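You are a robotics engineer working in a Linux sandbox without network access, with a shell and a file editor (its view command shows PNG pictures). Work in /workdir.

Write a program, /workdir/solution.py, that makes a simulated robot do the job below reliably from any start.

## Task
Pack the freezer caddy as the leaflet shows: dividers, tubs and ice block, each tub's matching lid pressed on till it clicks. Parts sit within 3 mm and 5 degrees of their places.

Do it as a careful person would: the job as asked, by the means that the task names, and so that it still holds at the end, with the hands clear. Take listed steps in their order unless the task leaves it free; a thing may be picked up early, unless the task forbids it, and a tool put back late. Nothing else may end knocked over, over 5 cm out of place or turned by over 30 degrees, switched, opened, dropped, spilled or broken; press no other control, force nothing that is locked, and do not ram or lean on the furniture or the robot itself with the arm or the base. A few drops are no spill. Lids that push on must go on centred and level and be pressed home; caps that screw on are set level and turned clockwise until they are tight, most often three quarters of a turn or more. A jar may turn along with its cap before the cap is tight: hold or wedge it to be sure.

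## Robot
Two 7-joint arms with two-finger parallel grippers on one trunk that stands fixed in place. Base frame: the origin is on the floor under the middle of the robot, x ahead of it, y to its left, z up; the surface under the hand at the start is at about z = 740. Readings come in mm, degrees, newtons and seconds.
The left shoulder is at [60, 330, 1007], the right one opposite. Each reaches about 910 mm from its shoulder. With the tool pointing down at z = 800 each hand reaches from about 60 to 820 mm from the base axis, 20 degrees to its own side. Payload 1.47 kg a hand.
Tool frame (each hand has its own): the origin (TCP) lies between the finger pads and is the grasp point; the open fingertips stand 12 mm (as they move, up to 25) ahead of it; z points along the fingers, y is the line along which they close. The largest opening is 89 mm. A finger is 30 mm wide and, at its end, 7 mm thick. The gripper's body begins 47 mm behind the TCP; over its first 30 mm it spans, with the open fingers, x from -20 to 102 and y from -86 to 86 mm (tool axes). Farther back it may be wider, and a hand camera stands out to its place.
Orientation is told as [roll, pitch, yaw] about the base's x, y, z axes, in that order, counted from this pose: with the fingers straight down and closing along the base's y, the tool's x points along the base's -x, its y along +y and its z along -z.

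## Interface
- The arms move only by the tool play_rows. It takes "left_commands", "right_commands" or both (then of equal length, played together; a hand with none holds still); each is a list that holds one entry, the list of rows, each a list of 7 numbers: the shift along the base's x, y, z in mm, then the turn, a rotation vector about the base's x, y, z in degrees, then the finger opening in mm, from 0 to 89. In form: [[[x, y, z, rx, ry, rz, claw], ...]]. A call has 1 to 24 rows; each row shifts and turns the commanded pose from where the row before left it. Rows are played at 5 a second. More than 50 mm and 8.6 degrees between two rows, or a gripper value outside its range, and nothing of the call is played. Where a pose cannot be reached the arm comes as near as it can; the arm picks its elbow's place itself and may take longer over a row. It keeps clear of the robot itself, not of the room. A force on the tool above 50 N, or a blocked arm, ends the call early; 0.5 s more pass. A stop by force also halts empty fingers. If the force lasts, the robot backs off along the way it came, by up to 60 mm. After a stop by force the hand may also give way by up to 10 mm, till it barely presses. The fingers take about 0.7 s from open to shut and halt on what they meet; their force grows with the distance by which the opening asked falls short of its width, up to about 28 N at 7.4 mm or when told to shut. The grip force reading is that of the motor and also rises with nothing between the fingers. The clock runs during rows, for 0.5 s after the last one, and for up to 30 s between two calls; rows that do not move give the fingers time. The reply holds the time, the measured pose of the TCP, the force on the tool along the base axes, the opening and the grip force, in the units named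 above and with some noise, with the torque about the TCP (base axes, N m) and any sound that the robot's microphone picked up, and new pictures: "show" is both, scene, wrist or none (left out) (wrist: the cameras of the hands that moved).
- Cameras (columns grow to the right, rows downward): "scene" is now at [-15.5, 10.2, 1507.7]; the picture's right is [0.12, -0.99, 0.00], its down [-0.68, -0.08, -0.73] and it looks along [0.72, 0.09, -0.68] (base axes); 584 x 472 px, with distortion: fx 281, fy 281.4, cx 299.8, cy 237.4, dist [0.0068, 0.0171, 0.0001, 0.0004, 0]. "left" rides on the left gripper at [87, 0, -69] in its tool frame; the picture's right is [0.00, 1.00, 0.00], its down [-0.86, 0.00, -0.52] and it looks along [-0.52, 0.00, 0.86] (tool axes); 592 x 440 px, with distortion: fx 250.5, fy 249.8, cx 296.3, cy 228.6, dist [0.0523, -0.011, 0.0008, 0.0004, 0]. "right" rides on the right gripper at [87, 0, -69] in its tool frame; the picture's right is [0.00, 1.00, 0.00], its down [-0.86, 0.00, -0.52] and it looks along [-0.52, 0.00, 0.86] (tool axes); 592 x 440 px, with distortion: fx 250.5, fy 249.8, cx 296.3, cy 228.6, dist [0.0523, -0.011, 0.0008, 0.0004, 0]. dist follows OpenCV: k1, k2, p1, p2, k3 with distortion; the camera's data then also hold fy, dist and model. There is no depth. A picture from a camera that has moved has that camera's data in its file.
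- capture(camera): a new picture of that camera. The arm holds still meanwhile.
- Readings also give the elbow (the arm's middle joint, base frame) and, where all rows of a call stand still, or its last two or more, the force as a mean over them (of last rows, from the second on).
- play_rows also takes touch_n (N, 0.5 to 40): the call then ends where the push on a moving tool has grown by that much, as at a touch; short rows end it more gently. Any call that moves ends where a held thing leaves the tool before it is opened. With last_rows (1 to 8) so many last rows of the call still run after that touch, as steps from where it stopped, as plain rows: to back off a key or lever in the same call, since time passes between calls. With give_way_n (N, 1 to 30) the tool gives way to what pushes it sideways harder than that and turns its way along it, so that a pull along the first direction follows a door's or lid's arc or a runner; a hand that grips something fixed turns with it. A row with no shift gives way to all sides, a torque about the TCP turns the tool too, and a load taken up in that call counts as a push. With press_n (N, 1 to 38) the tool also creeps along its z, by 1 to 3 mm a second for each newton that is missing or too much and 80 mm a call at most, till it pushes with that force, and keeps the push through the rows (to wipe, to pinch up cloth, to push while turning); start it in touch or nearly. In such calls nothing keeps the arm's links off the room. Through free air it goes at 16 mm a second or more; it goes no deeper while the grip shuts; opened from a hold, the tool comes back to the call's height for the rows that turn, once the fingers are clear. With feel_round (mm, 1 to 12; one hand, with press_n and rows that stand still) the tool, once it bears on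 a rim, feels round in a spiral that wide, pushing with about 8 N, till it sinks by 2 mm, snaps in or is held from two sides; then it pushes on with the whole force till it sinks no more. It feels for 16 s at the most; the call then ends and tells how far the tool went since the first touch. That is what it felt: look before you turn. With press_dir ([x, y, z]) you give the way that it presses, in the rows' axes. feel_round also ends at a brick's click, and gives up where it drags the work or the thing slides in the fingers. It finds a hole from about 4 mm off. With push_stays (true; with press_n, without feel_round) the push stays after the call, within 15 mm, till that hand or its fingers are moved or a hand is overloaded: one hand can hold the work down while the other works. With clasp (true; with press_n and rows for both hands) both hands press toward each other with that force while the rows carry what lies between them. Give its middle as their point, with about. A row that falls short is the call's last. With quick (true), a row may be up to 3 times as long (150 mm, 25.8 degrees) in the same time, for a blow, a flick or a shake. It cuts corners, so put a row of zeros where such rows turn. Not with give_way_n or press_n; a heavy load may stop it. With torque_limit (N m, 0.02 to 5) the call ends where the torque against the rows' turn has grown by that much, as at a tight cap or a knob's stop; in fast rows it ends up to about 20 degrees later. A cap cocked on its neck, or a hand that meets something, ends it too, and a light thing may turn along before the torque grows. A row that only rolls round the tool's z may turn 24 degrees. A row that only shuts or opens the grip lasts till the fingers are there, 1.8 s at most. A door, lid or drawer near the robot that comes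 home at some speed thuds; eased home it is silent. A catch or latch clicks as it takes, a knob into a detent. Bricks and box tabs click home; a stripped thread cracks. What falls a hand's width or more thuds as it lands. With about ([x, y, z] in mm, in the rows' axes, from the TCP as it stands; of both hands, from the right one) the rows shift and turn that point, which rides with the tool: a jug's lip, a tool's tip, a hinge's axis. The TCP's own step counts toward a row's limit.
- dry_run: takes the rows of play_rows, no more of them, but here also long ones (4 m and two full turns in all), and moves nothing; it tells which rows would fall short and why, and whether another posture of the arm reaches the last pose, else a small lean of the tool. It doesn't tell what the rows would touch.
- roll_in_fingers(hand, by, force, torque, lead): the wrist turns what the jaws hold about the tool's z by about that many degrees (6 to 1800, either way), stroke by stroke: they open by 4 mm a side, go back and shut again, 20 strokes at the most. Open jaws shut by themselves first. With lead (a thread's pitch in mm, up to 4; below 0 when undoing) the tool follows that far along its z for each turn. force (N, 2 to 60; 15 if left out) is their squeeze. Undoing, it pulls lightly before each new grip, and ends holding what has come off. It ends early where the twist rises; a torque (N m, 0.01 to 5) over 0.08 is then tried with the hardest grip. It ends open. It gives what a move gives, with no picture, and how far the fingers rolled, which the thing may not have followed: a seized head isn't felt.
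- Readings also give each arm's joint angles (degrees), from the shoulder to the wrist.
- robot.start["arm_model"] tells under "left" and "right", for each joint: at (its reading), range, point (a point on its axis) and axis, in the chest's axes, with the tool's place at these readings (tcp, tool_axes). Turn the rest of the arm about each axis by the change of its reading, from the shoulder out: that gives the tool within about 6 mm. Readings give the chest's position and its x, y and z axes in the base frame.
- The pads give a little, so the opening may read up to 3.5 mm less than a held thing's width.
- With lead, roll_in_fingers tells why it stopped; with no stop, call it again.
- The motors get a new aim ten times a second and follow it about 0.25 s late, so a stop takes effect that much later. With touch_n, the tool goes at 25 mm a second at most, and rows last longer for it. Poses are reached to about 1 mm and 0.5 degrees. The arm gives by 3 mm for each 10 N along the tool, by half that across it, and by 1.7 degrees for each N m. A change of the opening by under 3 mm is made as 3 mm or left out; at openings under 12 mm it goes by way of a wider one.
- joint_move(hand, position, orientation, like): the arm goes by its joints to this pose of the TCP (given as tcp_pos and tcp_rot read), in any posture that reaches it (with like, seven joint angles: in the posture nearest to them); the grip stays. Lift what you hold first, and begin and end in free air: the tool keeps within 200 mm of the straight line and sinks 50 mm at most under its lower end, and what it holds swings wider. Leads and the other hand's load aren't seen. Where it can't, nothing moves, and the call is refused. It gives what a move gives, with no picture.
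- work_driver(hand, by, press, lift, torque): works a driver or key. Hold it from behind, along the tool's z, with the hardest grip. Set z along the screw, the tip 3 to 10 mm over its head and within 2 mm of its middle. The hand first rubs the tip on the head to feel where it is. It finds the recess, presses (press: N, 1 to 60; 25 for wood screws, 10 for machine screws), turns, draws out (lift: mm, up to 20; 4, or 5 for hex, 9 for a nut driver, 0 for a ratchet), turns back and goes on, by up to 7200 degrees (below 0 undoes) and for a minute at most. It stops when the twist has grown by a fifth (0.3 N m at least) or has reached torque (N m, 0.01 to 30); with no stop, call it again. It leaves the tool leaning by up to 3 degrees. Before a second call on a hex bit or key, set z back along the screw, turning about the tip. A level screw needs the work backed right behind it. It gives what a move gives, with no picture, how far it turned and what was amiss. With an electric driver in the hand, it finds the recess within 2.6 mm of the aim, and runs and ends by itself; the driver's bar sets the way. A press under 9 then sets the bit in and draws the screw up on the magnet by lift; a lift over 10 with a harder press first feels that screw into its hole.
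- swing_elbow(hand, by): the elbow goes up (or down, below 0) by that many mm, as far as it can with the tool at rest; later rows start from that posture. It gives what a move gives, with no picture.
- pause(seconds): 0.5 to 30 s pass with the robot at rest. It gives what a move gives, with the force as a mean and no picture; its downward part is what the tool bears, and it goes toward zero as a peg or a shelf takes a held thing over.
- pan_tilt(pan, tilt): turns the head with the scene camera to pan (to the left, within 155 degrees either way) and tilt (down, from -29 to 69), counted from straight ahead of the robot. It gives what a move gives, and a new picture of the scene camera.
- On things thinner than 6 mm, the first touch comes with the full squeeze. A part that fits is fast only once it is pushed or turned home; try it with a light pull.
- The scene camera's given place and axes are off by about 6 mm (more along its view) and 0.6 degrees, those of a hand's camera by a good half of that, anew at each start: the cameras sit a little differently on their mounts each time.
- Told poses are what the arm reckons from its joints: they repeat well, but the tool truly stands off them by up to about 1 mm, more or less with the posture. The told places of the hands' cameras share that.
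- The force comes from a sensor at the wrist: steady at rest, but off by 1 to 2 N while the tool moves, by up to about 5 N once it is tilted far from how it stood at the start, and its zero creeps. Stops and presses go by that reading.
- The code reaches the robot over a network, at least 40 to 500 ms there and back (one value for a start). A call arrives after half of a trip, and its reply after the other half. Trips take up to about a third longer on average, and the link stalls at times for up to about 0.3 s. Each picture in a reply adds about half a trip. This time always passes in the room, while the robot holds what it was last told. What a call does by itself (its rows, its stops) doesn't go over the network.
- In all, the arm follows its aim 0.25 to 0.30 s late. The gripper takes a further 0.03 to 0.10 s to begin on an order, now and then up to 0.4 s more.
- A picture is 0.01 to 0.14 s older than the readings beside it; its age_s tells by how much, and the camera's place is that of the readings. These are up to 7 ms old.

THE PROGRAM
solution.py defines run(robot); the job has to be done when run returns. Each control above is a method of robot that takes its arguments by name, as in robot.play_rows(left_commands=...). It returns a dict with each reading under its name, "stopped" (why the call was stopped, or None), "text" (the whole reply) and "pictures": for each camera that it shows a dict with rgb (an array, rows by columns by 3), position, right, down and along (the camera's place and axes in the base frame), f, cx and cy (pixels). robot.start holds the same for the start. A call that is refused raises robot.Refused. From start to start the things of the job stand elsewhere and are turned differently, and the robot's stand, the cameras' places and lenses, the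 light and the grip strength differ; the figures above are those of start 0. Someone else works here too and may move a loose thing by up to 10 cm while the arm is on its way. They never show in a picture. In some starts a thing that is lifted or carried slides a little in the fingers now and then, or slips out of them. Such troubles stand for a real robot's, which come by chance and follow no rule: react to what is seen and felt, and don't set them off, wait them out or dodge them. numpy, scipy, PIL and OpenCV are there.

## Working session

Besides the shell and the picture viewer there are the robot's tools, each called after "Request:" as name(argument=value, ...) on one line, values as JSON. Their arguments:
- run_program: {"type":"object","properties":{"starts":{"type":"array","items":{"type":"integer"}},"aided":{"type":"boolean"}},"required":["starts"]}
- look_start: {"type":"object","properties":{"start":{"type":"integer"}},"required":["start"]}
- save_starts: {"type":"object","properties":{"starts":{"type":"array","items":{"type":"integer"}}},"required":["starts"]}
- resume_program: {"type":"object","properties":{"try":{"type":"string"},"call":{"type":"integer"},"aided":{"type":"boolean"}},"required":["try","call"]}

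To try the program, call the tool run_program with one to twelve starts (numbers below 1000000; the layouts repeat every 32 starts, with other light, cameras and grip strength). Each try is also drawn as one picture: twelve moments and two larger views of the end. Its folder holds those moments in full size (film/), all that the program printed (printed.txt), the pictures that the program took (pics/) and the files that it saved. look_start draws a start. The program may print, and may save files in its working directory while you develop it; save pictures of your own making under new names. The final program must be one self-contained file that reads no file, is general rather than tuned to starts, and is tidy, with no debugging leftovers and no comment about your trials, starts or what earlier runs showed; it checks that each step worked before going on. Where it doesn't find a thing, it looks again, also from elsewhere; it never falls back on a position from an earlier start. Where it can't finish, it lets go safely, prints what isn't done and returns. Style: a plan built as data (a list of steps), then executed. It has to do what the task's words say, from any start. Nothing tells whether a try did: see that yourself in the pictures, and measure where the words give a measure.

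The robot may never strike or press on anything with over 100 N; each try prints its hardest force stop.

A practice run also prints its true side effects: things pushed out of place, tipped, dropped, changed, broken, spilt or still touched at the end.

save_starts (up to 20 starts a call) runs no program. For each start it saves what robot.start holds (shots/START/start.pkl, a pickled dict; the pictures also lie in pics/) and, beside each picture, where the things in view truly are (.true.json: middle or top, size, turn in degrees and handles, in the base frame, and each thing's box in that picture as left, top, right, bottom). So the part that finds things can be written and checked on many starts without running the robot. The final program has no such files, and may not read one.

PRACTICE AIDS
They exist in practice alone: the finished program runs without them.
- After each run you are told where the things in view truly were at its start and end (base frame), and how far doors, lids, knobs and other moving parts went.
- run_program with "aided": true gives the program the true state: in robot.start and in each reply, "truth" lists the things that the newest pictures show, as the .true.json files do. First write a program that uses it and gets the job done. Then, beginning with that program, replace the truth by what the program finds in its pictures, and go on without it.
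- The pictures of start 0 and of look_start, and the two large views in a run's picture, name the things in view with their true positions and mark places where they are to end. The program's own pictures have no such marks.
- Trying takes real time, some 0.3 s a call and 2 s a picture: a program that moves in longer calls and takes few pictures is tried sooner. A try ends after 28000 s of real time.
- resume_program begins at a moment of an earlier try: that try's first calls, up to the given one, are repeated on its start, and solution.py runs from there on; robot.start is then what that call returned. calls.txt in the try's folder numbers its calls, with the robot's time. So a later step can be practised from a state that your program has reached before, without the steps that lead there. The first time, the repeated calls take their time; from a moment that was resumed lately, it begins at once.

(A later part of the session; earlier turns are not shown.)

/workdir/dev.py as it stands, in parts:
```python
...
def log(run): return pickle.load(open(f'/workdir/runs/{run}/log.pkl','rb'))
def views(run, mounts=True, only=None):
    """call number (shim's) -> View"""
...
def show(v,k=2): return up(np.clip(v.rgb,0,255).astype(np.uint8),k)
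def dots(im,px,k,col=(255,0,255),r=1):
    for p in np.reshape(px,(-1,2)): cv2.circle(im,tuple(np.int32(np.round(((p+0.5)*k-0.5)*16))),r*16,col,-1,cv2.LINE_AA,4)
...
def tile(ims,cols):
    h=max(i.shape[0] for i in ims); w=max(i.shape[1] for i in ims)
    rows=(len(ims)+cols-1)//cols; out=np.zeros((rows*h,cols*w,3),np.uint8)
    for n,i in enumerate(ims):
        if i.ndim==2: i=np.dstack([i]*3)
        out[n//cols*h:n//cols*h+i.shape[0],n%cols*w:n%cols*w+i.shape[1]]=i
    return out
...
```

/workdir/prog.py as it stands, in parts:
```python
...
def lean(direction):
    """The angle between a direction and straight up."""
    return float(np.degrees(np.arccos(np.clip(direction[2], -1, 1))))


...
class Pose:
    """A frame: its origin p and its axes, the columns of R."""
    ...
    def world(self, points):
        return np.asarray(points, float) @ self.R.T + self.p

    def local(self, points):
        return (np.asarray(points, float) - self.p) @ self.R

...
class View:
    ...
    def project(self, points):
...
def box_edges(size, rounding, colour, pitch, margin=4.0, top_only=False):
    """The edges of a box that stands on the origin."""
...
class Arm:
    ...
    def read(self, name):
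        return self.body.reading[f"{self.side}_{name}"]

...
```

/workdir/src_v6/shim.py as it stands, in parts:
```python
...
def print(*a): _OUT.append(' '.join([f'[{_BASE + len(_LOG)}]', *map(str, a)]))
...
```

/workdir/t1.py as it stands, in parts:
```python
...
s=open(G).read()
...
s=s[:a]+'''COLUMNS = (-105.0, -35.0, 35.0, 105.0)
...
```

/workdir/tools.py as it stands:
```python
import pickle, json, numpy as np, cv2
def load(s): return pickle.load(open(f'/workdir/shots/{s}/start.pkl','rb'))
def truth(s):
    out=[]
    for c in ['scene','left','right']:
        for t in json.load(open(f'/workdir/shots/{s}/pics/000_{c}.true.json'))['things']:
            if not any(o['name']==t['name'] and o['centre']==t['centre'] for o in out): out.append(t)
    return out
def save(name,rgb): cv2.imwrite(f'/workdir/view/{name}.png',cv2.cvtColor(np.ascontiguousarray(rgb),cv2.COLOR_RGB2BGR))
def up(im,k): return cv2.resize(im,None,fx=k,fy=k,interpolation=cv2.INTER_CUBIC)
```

```bash
cd /workdir && python3 - <<'E'
import pickle,numpy as np
np.set_printoptions(precision=0,suppress=True,linewidth=200)
L=pickle.load(open('/workdir/runs/031_start83/log.pkl','rb'))
for i in range(289,303):
    n,k,e=L[i]
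    if 'time' not in e: print(i+1,n); continue
    print(i+1,n,round(e['time']),np.array(e['right_tcp_pos']),np.array(e['right_tcp_rot']),np.round(e['right_ft_force'],1).tolist(),round(e['right_finger_gap']),np.array(e['right_elbow']),np.array(e['right_joint angles']),e['stopped'],[l for l in e['text'].splitlines() if l.startswith('heard')], len(k.get('right_commands',[[]])[0]))
E
cat > m49.py <<'E'
import sys
from dev import *
V=views(sys.argv[1],only=list(map(int,sys.argv[2:])))
save('a',tile([show(v,1) for v in V.values()],3)); print(list(V))
E
python3 m49.py 031_start83 272 291 294 299 301 325
```

```text
290 play_rows 558 [ 756. -281.  843.] [  0.   0. -90.] [0.0, 0.2, -0.1] 89 [ 336. -358. 1115.] [-12.  60.  34.  52. -30.  74. -74.] None [] 16
291 capture
292 play_rows 561 [ 756. -230.  782.] [  0.   0. -90.] [-0.1, 0.1, -0.3] 72 [ 347. -334. 1087.] [ -6.  66.  32.  52. -31.  69. -70.] None [] 9
293 play_rows 563 [ 756. -230.  766.] [  0.   0. -90.] [0.2, 0.3, -0.1] 72 [ 348. -335. 1081.] [ -6.  67.  31.  52. -31.  68. -70.] None [] 6
294 capture
295 play_rows 570 [ 756. -230.  767.] [  0.   0. -90.] [0.9, 0.6, 1.6] 63 [ 348. -335. 1081.] [ -6.  67.  31.  52. -31.  68. -70.] None [] 2
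296 play_rows 572 [ 756. -230.  780.] [  0.  -0. -90.] [0.5, 0.8, -2.6] 63 [ 347. -334. 1086.] [ -6.  66.  32.  52. -31.  69. -70.] None [] 4
297 play_rows 573 [ 756. -229.  843.] [ -0.  -0. -90.] [0.4, 0.8, -2.5] 63 [ 341. -328. 1105.] [ -5.  62.  32.  48. -29.  76. -71.] None [] 5
298 play_rows 576 [516.   9. 844.] [   0.   -0. -147.] [0.0, 0.1, 0.3] 59 [ 241. -273. 1237.] [  9.  31.  32. 102. -20.  54.  17.] None [] 11
299 capture
300 play_rows 579 [515.  10. 933.] [   0.   -0. -147.] [0.0, 0.4, -0.6] 59 [ 213. -279. 1257.] [  8.  24.  35.  96. -15.  65.  14.] None [] 5
301 capture
302 play_rows 583 [522. 111. 845.] [  -0.    2. -172.] [0.4, 0.2, -0.1] 59 [ 261. -214. 1193.] [ 24.  42.  27.  82. -22.  60.  48.] None [] 7
303 capture
[272, 291, 294, 299, 301, 325]
```

View /workdir/view/a.png

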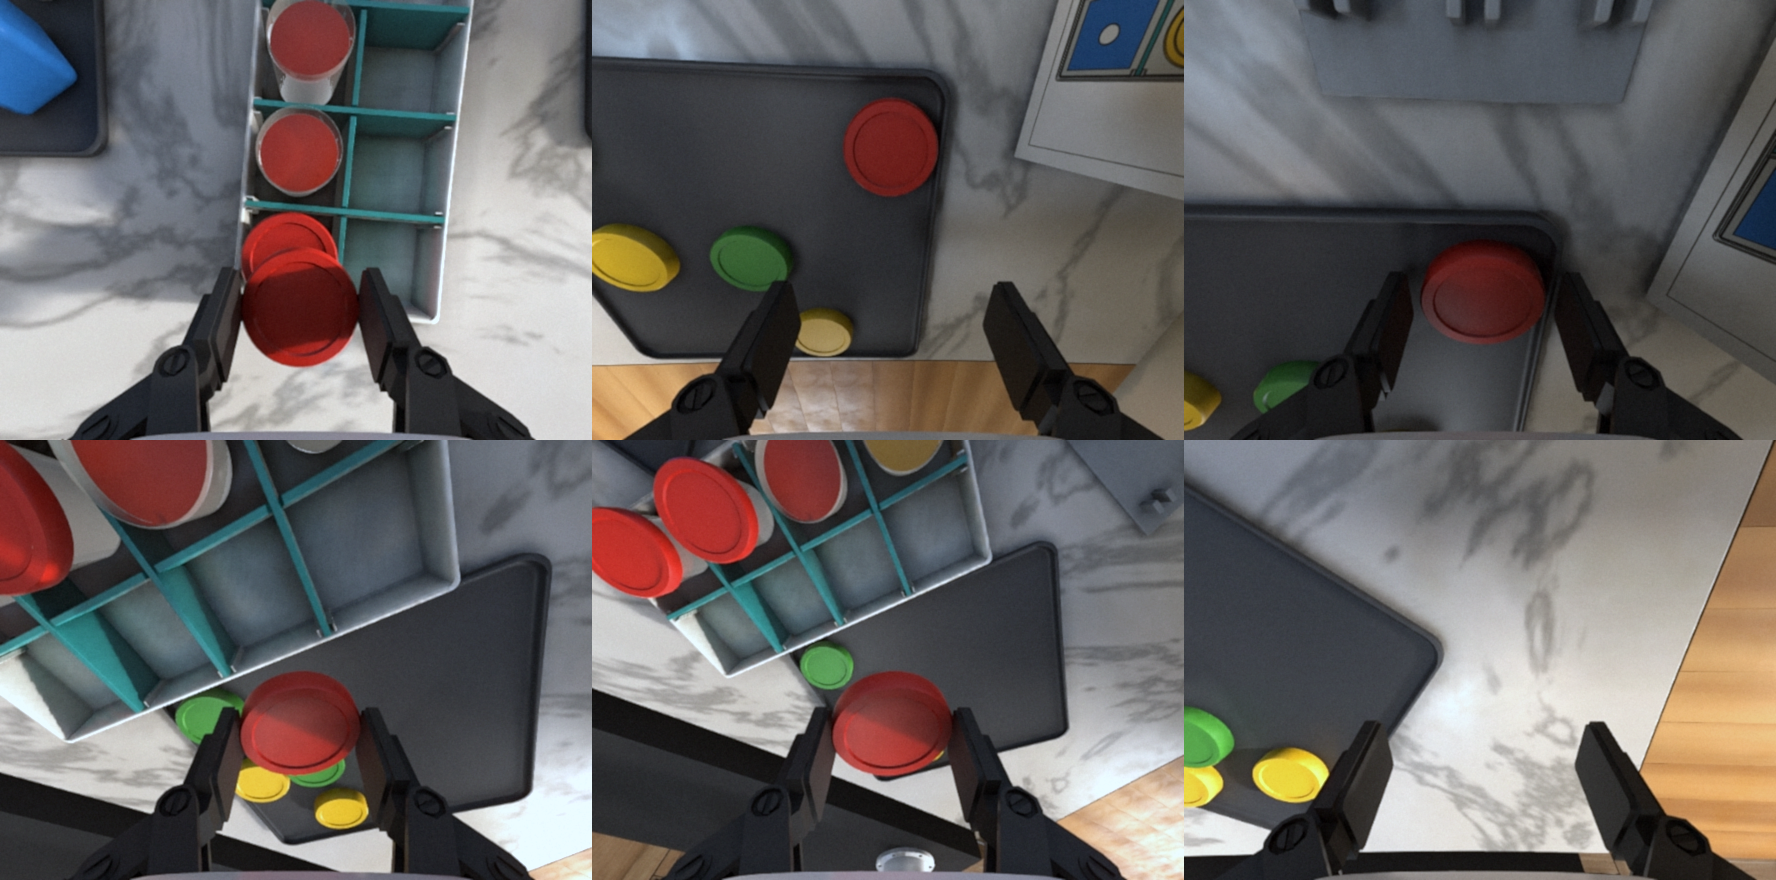

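```bash
cd /workdir; cat > m50.py <<'E'
import re,glob,sys,pickle,numpy as np,collections
G=collections.defaultdict(list)
for b in sys.argv[1:]:
  for d in sorted(glob.glob(f'runs/{b}*')):
    ls=open(d+'/out.txt').read().splitlines(); L=pickle.load(open(d+'/log.pkl','rb')); cost=None
    for l in ls:
        if 'STEP' in l: name=' '.join(l.split()[4:6])
        m=re.search(r'take (\w+) cost (\S+)',l)
        if m: side,cost=m[1],float(m[2])
        m=re.match(r'\[(\d+)\]    gripped (\S+)',l)
        if m and cost is not None:
            c=int(m[1]); f=lambda i:np.array(L[i-1][2].get(side+'_ft_force',[np.nan]*3))
            G[name.split()[1] if 'div' not in name else name].append((cost,float(m[2]),*(f(c+1)-f(c-2)),d[5:],c)); cost=None
np.set_printoptions(precision=1,suppress=True,linewidth=200)
for k,v in G.items():
    a=np.array([x[:5] for x in v]); q=[0,1,10,50,90,99,100]
    print(k,len(a),'cost',np.percentile(a[:,0],q),'gap',np.percentile(a[:,1],q),'dz',np.nanpercentile(a[:,4],q))
for x in sorted(G['lid'],key=lambda x:-x[0])[:14]: print(np.array(x[:5]),*x[5:])
print(); 
for x in sorted(G['lid'],key=lambda x:-x[1])[:5]: print(np.array(x[:5]),*x[5:])
E
python3 m50.py 022 025 028 029 030 031; grep -h "tray \[" runs/0{28,29,30}*/out.txt | wc -l
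```

```text
long divider 74 cost [0.5 0.5 0.7 3.  6.3 6.7 6.8] gap [3.8 3.8 3.9 4.  4.1 4.1 4.2] dz [-1.1 -1.1 -0.8 -0.5 -0.2  0.1  0.1]
short divider 215 cost [0.3 0.4 0.4 0.5 1.7 3.3 3.4] gap [3.8 3.8 3.9 4.  4.1 4.2 4.2] dz [-0.8 -0.8 -0.6 -0.3  0.   0.2  0.4]
tub 518 cost [0.6 0.7 0.9 1.4 1.9 2.7 3.1] gap [52.6 52.7 52.8 53.4 53.6 53.7 53.8] dz [-2.  -1.7 -1.3 -1.1 -0.8 -0.5  0.3]
lid 506 cost [ 0.   0.   0.1  0.6  4.2  9.5 11.4] gap [58.7 58.7 58.8 59.6 60.  60.2 62.9] dz [-3.4 -2.5 -0.6 -0.3  0.   0.3  0.4]
block 78 cost [0.  0.  0.1 0.1 0.2 0.9 1.1] gap [15.1 15.1 15.2 15.8 16.  16.1 16.1] dz [-4.6 -3.8 -2.5 -1.9 -1.6 -1.5 -1.4]
[11.4 59.2  0.  -0.1 -0.3] 025_start121 357
[10.6 59.7  0.1 -0.1 -0.2] 028_start51 520
[10.4 58.8  0.2  0.1 -2.4] 025_start115 622
[ 9.7 59.7  0.   0.6 -2.5] 028_start51 485
[ 9.6 58.8  0.4 -0.5 -3. ] 029_start64 459
[ 9.5 58.8 -0.2  0.1 -0.3] 022_start41 419
[ 8.8 58.8  0.7  1.  -2.6] 028_start44 542
[ 8.6 58.8 -0.3 -0.2 -0.3] 022_start32 565
[ 7.9 60.   0.2  0.  -0.1] 031_start89 299
[ 7.8 58.7  0.   0.  -0.5] 028_start51 444
[ 7.8 59.6 -0.4 -0.1 -0.4] 030_start57 353
[ 7.2 59.7 -0.2  0.1 -0.1] 025_start121 329
[ 6.9 59.2  0.2  0.1 -0.1] 029_start61 305
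[ 6.9 58.8  0.3 -0.2 -0.6] 030_start68 303

[ 6.6 62.9  0.3  0.5 -2.5] 031_start83 295
[ 1.8 60.2 -0.4 -0.1 -0.4] 028_start52 397
[ 4.4 60.2 -0.1  0.1 -0.2] 028_start52 425
[ 2.  60.2 -0.1 -0.1 -0.2] 028_start52 460
[ 0.2 60.2  0.   0.2 -0.2] 029_start58 250
40
```

```bash
cd /workdir && cat src/e_pinches.py
```

```text
# ---------------------------------------------------------------- grips for parts that have fallen

MEETING_POINT = np.array([440.0, 0.0, 1000.0])
COLLISION = 3.4                 # the room_cost of fingers that pass within 1.5 mm of something


@dataclass
class Pinch:
    """A grip from any side."""
    hold: Pose                  # the tool's pose in the thing's frame
    width: float
    depth: float                # of the fingertips beyond the line along which they close
    cost: float
    stands_it_up: bool          # whether the thing can be set upright on the table from this grip


def pinch_lines(kind):
    """Lines along which the fingers can close on a part: the middle, direction and length of each."""
    if kind in DIVIDERS:
        xs = np.linspace(-145, 145, 13) if kind is LONG else np.linspace(-78, 78, 9)
        return [((x, 0, z), across, width) for x in xs for z, across, width in ((18, Z, 36), (9, Y, 4), (27, Y, 4))]
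    if kind is CADDY:
        return [(middle, Y, 4) for middle in corners((-105, -35, 35, 105), (-72, 72), (30,))]
    if kind is ICE:
        return [((*shift * np.cross(Z, across)[:2], z), across, 56)
                for z in (18, 46) for across in (X, Y) for shift in (-18, 0, 18)]
    levels = ((6, 60),) if kind in LIDS.values() else ((16, 50), (46, 54))
    return [((0, 0, z), across, width) for z, width in levels for across in circle(1)[:12]]


@lru_cache(maxsize=None)
def pinches(kind):
    options = []
    for middle, across, width in pinch_lines(kind):
        for angle, side, depth in itertools.product(range(0, 360, 15), (1, -1), (1.2, 4.5, 10)):
            ahead = turn(across * angle) @ (Y if across[2] else Z)
            slant = abs(ahead[0]) * (kind in DIVIDERS)
            if slant < 0.6:
                axes = np.c_[np.cross(side * across, ahead), side * across, ahead]
                hold = Pose(middle + ahead * (depth - 15 * slant - fingertip(width)), axes)
                overhang = max(0.0, abs(middle[0]) + 12 - kind.size[0] / 2) * (kind in DIVIDERS)
                cost = (10 - depth) / 6 + 2 * slant + np.hypot(*middle[:2]) / 100 + overhang * (1 + 20 * slant) / 6
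                options.append(Pinch(hold, width, depth, cost,
                                     lean(-ahead) < 35 and hold.world(gripper_points(width))[:, 2].min() > 1))
    return options


@lru_cache(maxsize=None)
def gripper_cloud(width):
    """Points all through the open gripper and its camera, in the tool frame."""
    hulls = gripper_hulls(opening_for(width)) + [corners((20, 104), (-48, 48), (-47, -90))]
    return np.concatenate([np.linspace(a, b, 6) for hull in hulls for a, b in itertools.combinations(hull, 2)])


@dataclass
class Handover:
    """The second hand's grip, and the thing's pose in the air as that hand takes it."""
    pinch: Pinch
    pose: Pose
    cost: float


def plan_handover(giver, first, taker, kind):
    """The easiest way to pass a part from the first grip to one that stands it up, or None."""
    taken, seconds, options = cKDTree(first.hold.world(gripper_cloud(first.width))), [], []
    for second in pinches(kind):
        if second.stands_it_up and first.hold.R[:, 2] @ second.hold.R[:, 2] < 0.7:
            room = taken.query(second.hold.world(gripper_cloud(second.width)), distance_upper_bound=15)[0].min()
            if room > 5:
                seconds.append((second.cost + (max(0.0, 15 - room) / 6) ** 2, second))
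    for cost, second in sorted(seconds, key=lambda entry: entry[0])[:40]:
        apart = second.hold.R[:, 2] - first.hold.R[:, 2]
        facing = Rotation.align_vectors([Y * giver.sign], [unit(apart)])[0].as_matrix()
        for angle in range(0, 360, 15):
            pose = Pose(MEETING_POINT, turn(Y * angle) @ facing) @ Pose(-(first.hold.p + second.hold.p) / 2)
            tools = (giver, pose @ first.hold), (taker, pose @ second.hold)
            strain = sum(3 * arm.strain(tool) + (lean(-tool.R[:, 2]) / 60) ** 2 for arm, tool in tools)
            dangle = max(0.0, HIGH + 20 - pose.world(kind.hull())[:, 2].min()) / 15
            options.append(Handover(second, pose, cost + strain + dangle ** 2))
    return min(options, key=lambda option: option.cost, default=None)


@dataclass
class Rescue:
    """A way to pick up a thing however it lies."""
    thing: Thing
    pose: Pose                  # the thing's, once it has settled between the pads
    arm: Arm
    pinch: Pinch
    cost: float
    blockers: list              # what has to be moved out of the fingers' way first
    cramped: bool               # whether something that cannot be moved is in their way
    handover: Handover = None


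def rescue_options(arms, thing, fixed, movable, failed):
    """All pinches from above. failed lists the tool poses at which the fingers have met something or missed."""
    floor = np.clip(thing.hull()[:, 2].min() - 1, TABLE, FLOOR)
    for pinch in pinches(thing.kind):
        for roll in (0, -6, 6) if pinch.width < 10 else (0,):
            pose = thing.pose @ Pose(R=turn(X * roll))
            tool, points = pose @ pinch.hold, gripper_points(pinch.width)
            if lean(-tool.R[:, 2]) < 62:
                crowding = room_cost(tool, points, fixed)
                rooms = [room_cost(tool, points, [other]) for other in movable]
                cost = (pinch.cost + (lean(-tool.R[:, 2]) / 25) ** 2 + (roll / 4) ** 2 + 2 * (not pinch.stands_it_up)
                        + crowding + 8 * (crowding > COLLISION) + sum(min(room, COLLISION) for room in rooms)
                        + 2 * max(0.0, floor - tool.world(points)[:, 2].min())
                        + 5 * sum(np.linalg.norm(other.p - tool.p) < 15 and abs(other.R[:, 1] @ tool.R[:, 1]) > 0.94
                                  for other in failed))
                blockers = [other for other, room in zip(movable, rooms) if room > COLLISION]
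                for arm in arms:
                    yield Rescue(thing, pose, arm, pinch, cost + reach_cost(arm, tool), blockers, crowding > COLLISION)


def plan_rescue(arms, thing, fixed, movable, failed):
    """The easiest way to pick up a thing, with a handover if the first grip cannot stand it up."""
    plans = []
    for plan in sorted(rescue_options(arms, thing, fixed, movable, failed), key=lambda plan: plan.cost)[:8]:
        if not plan.pinch.stands_it_up:
            plan.handover = plan_handover(plan.arm, plan.pinch, plan.arm.body.other(plan.arm), thing.kind)
            plan.cost += plan.handover.cost / 2 if plan.handover else np.inf
        if plan.cost < 35:
            plans.append(plan)
    if not plans:
        raise Trouble(f"the {thing.kind.name} cannot be gripped as it lies")
    print("   rescue costs", np.array([plan.cost for plan in plans])) #DBG
    return min(plans, key=lambda plan: plan.cost)


def way_out(points, shifts, margins):
    """Of the shifts, the one that best keeps the points clear of each thing by the margin given for it."""
    def crowding(shift):
        return sum(max(0.0, margin - thing.distance(points + shift).min()) ** 2 / margin
                   for thing, margin in margins.items())

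    return min(shifts, key=lambda shift: crowding(shift) + np.linalg.norm(shift) / 10)


def free_spot(load, obstacles):
    """A pose on the bare table before the robot in which the load can be put down."""
    frames = []
    for x, y, yaw in itertools.product((360, 420), range(-240, 301, 60), range(0, 360, 15)):
        R = turn(Z * yaw) @ load.lay
        hull = load.kind.hull() @ R.T
        pose = Pose(np.array([x, y, TABLE]) - [*hull.mean(0)[:2], hull[:, 2].min()], R)
        middle = np.r_[pose.world(load.kind.hull()).mean(0)[:2], TABLE + 5]
        spine = middle + np.outer(np.linspace(-0.5, 0.5, 9), R[:, 0] * (1, 1, 0)) * load.kind.size[0]
        room = min(thing.distance(spine).min() for thing in obstacles)
        frames.append((pose, (max(0.0, 80 - room) / 25) ** 2 + abs(y) / 400))
    return best_frame(load.arm, load.width, load.grasp, Pose(), frames, obstacles)[1]
```

```bash
cd /workdir && cat >> m50.py <<'E'
print()
for k,lim in (('lid',-1.0),('block',-2.8),('tub',-1.8)):
  for x in G[k]:
    if x[4]<lim:
        L=pickle.load(open(f'runs/{x[5]}/log.pkl','rb')); c=x[6]; side=[a for a in L[c-1][1] if 'comm' in a][0][:-9]
        print(k,x[5],c,'cost',x[0],[(np.round(e[side+'_ft_force'],1).tolist(),round(e[side+'_finger_gap'],1)) for n,_,e in L[c-3:c+3] if side+'_ft_force' in e])
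E
python3 m50.py 022 025 028 029 030 031 | tail -n +28; for d in runs/0{29,30,31}_*; do grep -h "tray \[" $d/out.txt | tr -d '[]' | awk -v n=${d#runs/} '{k=($4>100)?"T":"L"; if(k in x){d=sqrt(($3-x[k])^2+($4-y[k])^2); if(d>5) printf "%s %s call %s moved %.0f turn %.0f\n",n,k,$1,d,$6-a[k]} x[k]=$3;y[k]=$4;a[k]=$6}'; done
```

```text
lid 028_start44 542 cost 8.8 [([-1.2, -1.5, 2.4], 72.1), ([-0.6, 0.3, 7.2], 58.8), ([-0.5, -0.5, -0.2], 58.8), ([-0.4, -0.4, -0.3], 58.8), ([-0.6, -0.2, 0.0], 58.8)]
lid 028_start45 325 cost 0.0 [([-0.2, 0.5, 2.5], 72.0), ([0.2, -0.9, 3.2], 59.6), ([0.1, -0.3, 0.0], 59.6), ([0.0, 0.0, -0.2], 59.6), ([0.0, -0.2, -0.1], 59.6)]
lid 028_start51 485 cost 9.7 [([0.2, -0.6, 2.4], 71.6), ([0.3, 2.9, 7.1], 59.7), ([0.2, 0.0, -0.1], 59.7), ([-0.1, -0.1, 0.0], 47.7), ([0.0, 0.0, -0.1], 47.7)]
lid 029_start59 329 cost 0.1 [([0.2, -1.1, 2.5], 72.0), ([0.1, -0.3, 6.8], 59.5), ([0.4, 0.3, 0.0], 59.5), ([0.3, 0.1, 0.2], 59.5), ([0.6, 0.0, 0.2], 59.5)]
lid 029_start59 522 cost 0.6 [([-0.3, -0.4, 3.3], 72.0), ([0.9, 1.0, 7.0], 58.8), ([0.5, 0.4, -0.1], 58.8), ([0.2, 0.3, -0.1], 58.8), ([0.7, -0.1, 0.3], 58.8)]
lid 029_start64 459 cost 9.6 [([-0.2, 1.3, 2.3], 72.0), ([0.3, 0.6, 8.4], 58.8), ([0.2, 0.8, -0.7], 58.8), ([0.2, 0.9, -0.9], 58.8), ([0.5, 0.8, -0.6], 48.4)]
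lid 031_start83 295 cost 6.6 [([0.2, 0.3, -0.1], 72.2), ([0.9, 0.6, 1.6], 62.9), ([0.5, 0.8, -2.6], 62.9), ([0.4, 0.8, -2.5], 63.3), ([0.0, 0.1, 0.3], 59.2)]
lid 031_start84 435 cost 2.7 [([0.1, -0.8, 0.6], 72.1), ([0.1, -0.9, 0.4], 59.5), ([0.5, -0.5, -0.5], 59.5), ([0.2, -0.7, -0.4], 59.5), ([0.1, -0.7, 0.5], 58.8)]
block 025_start116 617 cost 0.1 [([0.9, 0.8, 0.6], 36.3), ([0.7, 0.5, 2.0], 15.2), ([0.5, 0.8, -2.3], 15.2), ([0.4, 0.7, -2.1], 15.2), ([0.5, 0.7, -2.3], 15.2)]
block 025_start123 608 cost 0.1 [([0.6, -1.1, 2.1], 36.4), ([0.2, -0.3, 4.8], 16.0), ([0.0, -0.8, -1.5], 16.0), ([0.0, -0.9, -1.2], 16.0), ([0.3, -0.7, -1.4], 16.0)]
block 028_start44 575 cost 0.7 [([0.5, -0.3, 1.3], 35.3), ([2.1, -1.3, 2.1], 16.1), ([1.5, -0.5, -1.7], 16.1), ([1.0, -0.7, -1.9], 16.1), ([0.8, -0.7, -1.7], 16.1)]
block 029_start66 494 cost 0.1 [([-1.5, 0.1, 3.6], 36.1), ([-1.2, -0.6, 5.0], 16.1), ([-1.0, -0.7, -1.0], 16.1), ([-0.9, -0.6, -0.8], 16.1), ([-0.9, -0.5, -0.7], 16.1)]
block 030_start68 497 cost 0.1 [([-1.0, -0.1, 1.4], 35.6), ([-0.2, -0.9, 1.2], 16.0), ([-0.2, -0.4, -1.9], 16.0), ([-0.2, -0.4, -1.9], 16.0), ([-0.4, -0.3, -1.4], 16.0)]
tub 028_start46 253 cost 0.9 [([0.3, 0.6, 1.0], 65.9), ([0.2, 0.8, 0.9], 53.4), ([-0.3, 0.2, -1.0], 53.4), ([-0.4, 0.2, -0.8], 53.4), ([0.2, 0.2, -0.7], 53.4)]
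tub 030_start70 177 cost 1.2 [([-0.2, -0.3, -0.1], 65.9), ([0.1, 0.0, 0.3], 53.4), ([0.3, -0.2, -2.0], 53.4), ([0.1, -0.2, -1.3], 53.4), ([0.3, 0.0, -1.1], 53.4)]
031_start83 L call 343 moved 281 turn 146
```

```bash
cd /workdir; cat > m51.py <<'E'
import sys
from dev import *
ims=[]
for a in sys.argv[1:]:
    run,c=a.split(':'); c=int(c); L=log(run)
    v=views(run,only=[c-1])[c-1]; S=pickle.load(open(f'runs/{run}/states.pkl','rb')); s=S[max(k for k in S if k<c)]
    print(a,[(np.round(e[v.side+'_tcp_pos'][2],1),e[v.side+'_ft_force'][2]) for n,_,e in L[c-4:c+1] if v.side+'_ft_force' in e],'tilt',lean(-v.tool.R[:,2]))
    im=show(v,2)
    for t in s['trays']:
        p=Pose(t[4],t[5])
        for less,z,col in((0,11,(255,0,255)),(16,11,(0,255,255))):
            e=box_edges((t[1][0]-less,t[1][1]-less,z),0,'white',4,10,top_only=True); w=p.world(e.points); w=w[v.camera.local(w)[:,2]>20]
            dots(im,v.project(w),2,col)
    ims.append(im[330:830,240:940])
save('a',tile(ims,3))
E
python3 m51.py 031_start83:295 031_start89:299 030_start57:353 030_start68:303 029_start64:459 029_start59:329
```

```text
031_start83:295 [(np.float64(782.5), -0.3), (np.float64(766.3), -0.1), (np.float64(767.2), 1.6), (np.float64(779.6), -2.6)] tilt 0.2236067069308983
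031_start89:299 [(np.float64(786.2), -0.2), (np.float64(770.9), -0.5), (np.float64(770.9), -0.5), (np.float64(785.1), -0.6)] tilt 20.10095384460253
030_start57:353 [(np.float64(786.9), 1.2), (np.float64(770.6), 1.0), (np.float64(770.5), 1.0), (np.float64(784.7), 0.6)] tilt 20.200237181905404
030_start68:303 [(np.float64(786.8), 0.0), (np.float64(770.5), -0.1), (np.float64(770.8), 0.2), (np.float64(784.8), -0.7)] tilt 25.000000000000004
029_start64:459 [(np.float64(782.4), -0.4), (np.float64(768.4), 2.3), (np.float64(772.2), 8.4), (np.float64(781.0), -0.7)] tilt 0.19999999999981224
029_start59:329 [(np.float64(783.0), 0.2), (np.float64(767.2), 2.5), (np.float64(770.1), 6.8), (np.float64(780.4), 0.0)] tilt 0.1999999999979899
```

View /workdir/view/a.png

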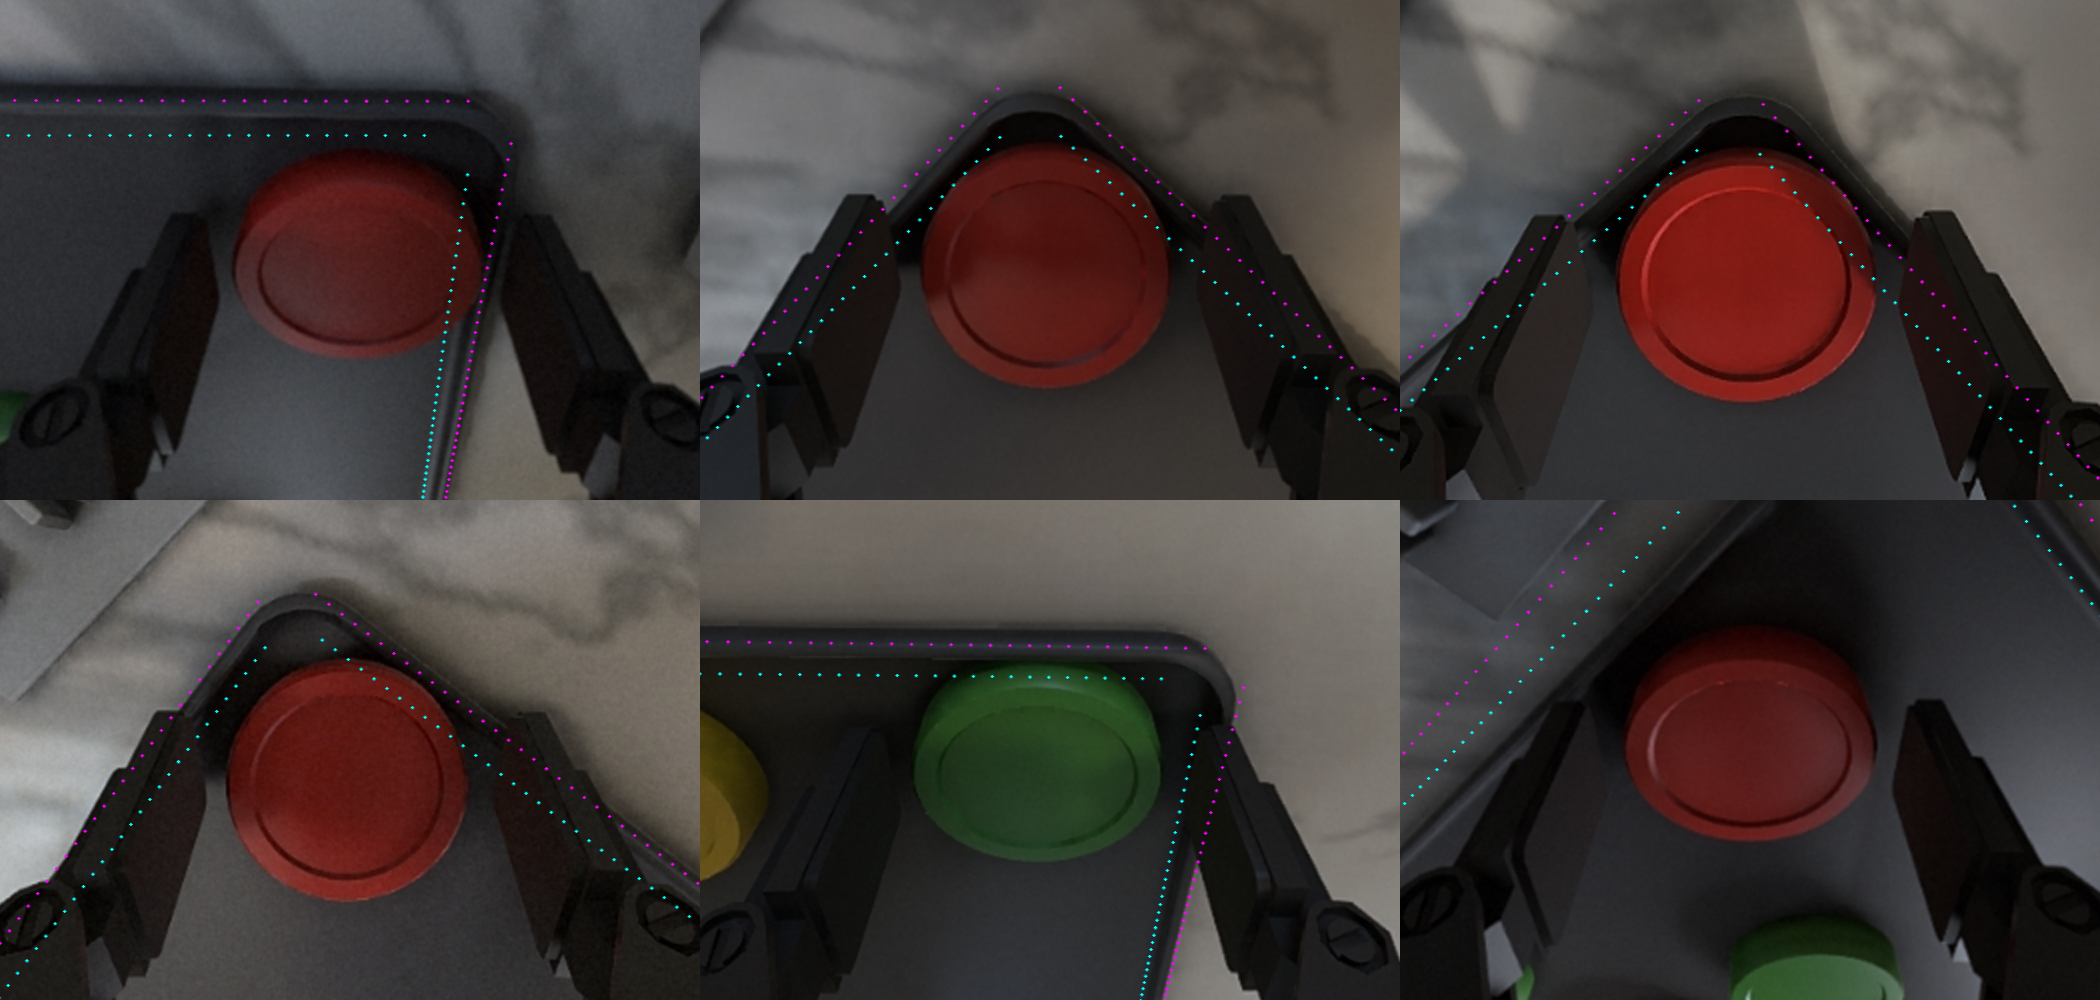

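```bash
cd /workdir && cat > m52.py <<'E'
import re,glob,sys,pickle,numpy as np,collections
G=collections.defaultdict(list)
for b in sys.argv[1:]:
  for d in sorted(glob.glob(f'runs/{b}*')):
    ls=open(d+'/out.txt').read().splitlines(); L=pickle.load(open(d+'/log.pkl','rb')); side=None; resc=None
    f=lambda i,s:L[i-1][2].get(s+'_ft_force',[np.nan]*3)[2]
    for l in ls:
        if 'STEP' in l: name=l.split()[5]
        m=re.search(r'take (\w+) cost (\S+)',l)
        if m: side=m[1]
        m=re.match(r'\[(\d+)\]    gripped (\S+)',l)
        if m and side:
            c=int(m[1]); G[name].append((f(c-3,side)-f(c+1,side),d[5:],c)); side=None
        m=re.search(r'RESCUE \w+ (\w+)',l)
        if m: resc=m[1]
        m=re.match(r'\[(\d+)\]    pinched (\w+)',l)
        if m and resc:
            c=int(m[1]); G['rescue '+resc].append((f(c-2,m[2])-f(c+1,m[2]),d[5:],c)); resc=None
np.set_printoptions(precision=1,suppress=True,linewidth=200)
for k,v in G.items():
    a=np.array([x[0] for x in v]); v=sorted([x for x in v if x[0]==x[0]])
    print(k,len(a),np.nanpercentile(a,[0,1,10,50,90,99,100]),[(round(x[0],1),*x[1:]) for x in v[-3:]])
E
python3 m52.py 022 024 025 026 028 029 030 031; grep -n "wall\|TRAY" src/c_ways.py
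```

```text
divider 407 [-0.7 -0.4  0.   0.4  0.7  1.1  1.4] [(1.4, '024_start109', 65), (1.4, '025_start122', 73), (1.4, '026_start128', 72)]
rescue divider 24 [-0.2 -0.2 -0.1  0.4  0.8  0.8  0.8] [(0.8, '026_start110', 212), (0.8, '026_start124', 129), (0.8, '026_start128', 108)]
tub 518 [-0.6  0.5  0.8  1.1  1.3  1.6  1.8] [(1.8, '025_start113', 501), (1.8, '030_start70', 177), (1.8, '031_start88', 358)]
lid 506 [-0.5 -0.3  0.   0.3  0.5  0.7  2.3] [(0.9, '028_start45', 297), (0.9, '028_start52', 317), (2.3, '031_start83', 295)]
block 78 [1.4 1.4 1.6 1.9 2.2 2.5 2.6] [(2.3, '028_start55', 515), (2.5, '022_start41', 537), (2.6, '031_start84', 589)]
rescue block 6 [1.8 1.8 1.8 1.9 2.  2.1 2.1] [(1.9, '031_start84', 557), (2.0, '025_start118', 633), (2.1, '022_start33', 507)]
rescue right 2 [-0.3 -0.3 -0.3 -0.3 -0.3 -0.3 -0.3] [(-0.3, '024_start102', 219), (-0.3, '031_start69', 160)]
rescue tub 10 [0.9 0.9 0.9 1.  1.3 1.4 1.4] [(1.1, '031_start88', 290), (1.3, '025_start120', 471), (1.4, '025_start117', 556)]
rescue lid 19 [0.  0.  0.2 0.3 0.5 0.6 0.6] [(0.5, '025_start121', 597), (0.6, '025_start121', 509), (0.6, '029_start64', 494)]
rescue left 2 [-2.3 -2.3 -2.  -0.9  0.1  0.4  0.4] [(-2.3, '026_start110', 194), (0.4, '026_start124', 111)]
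```

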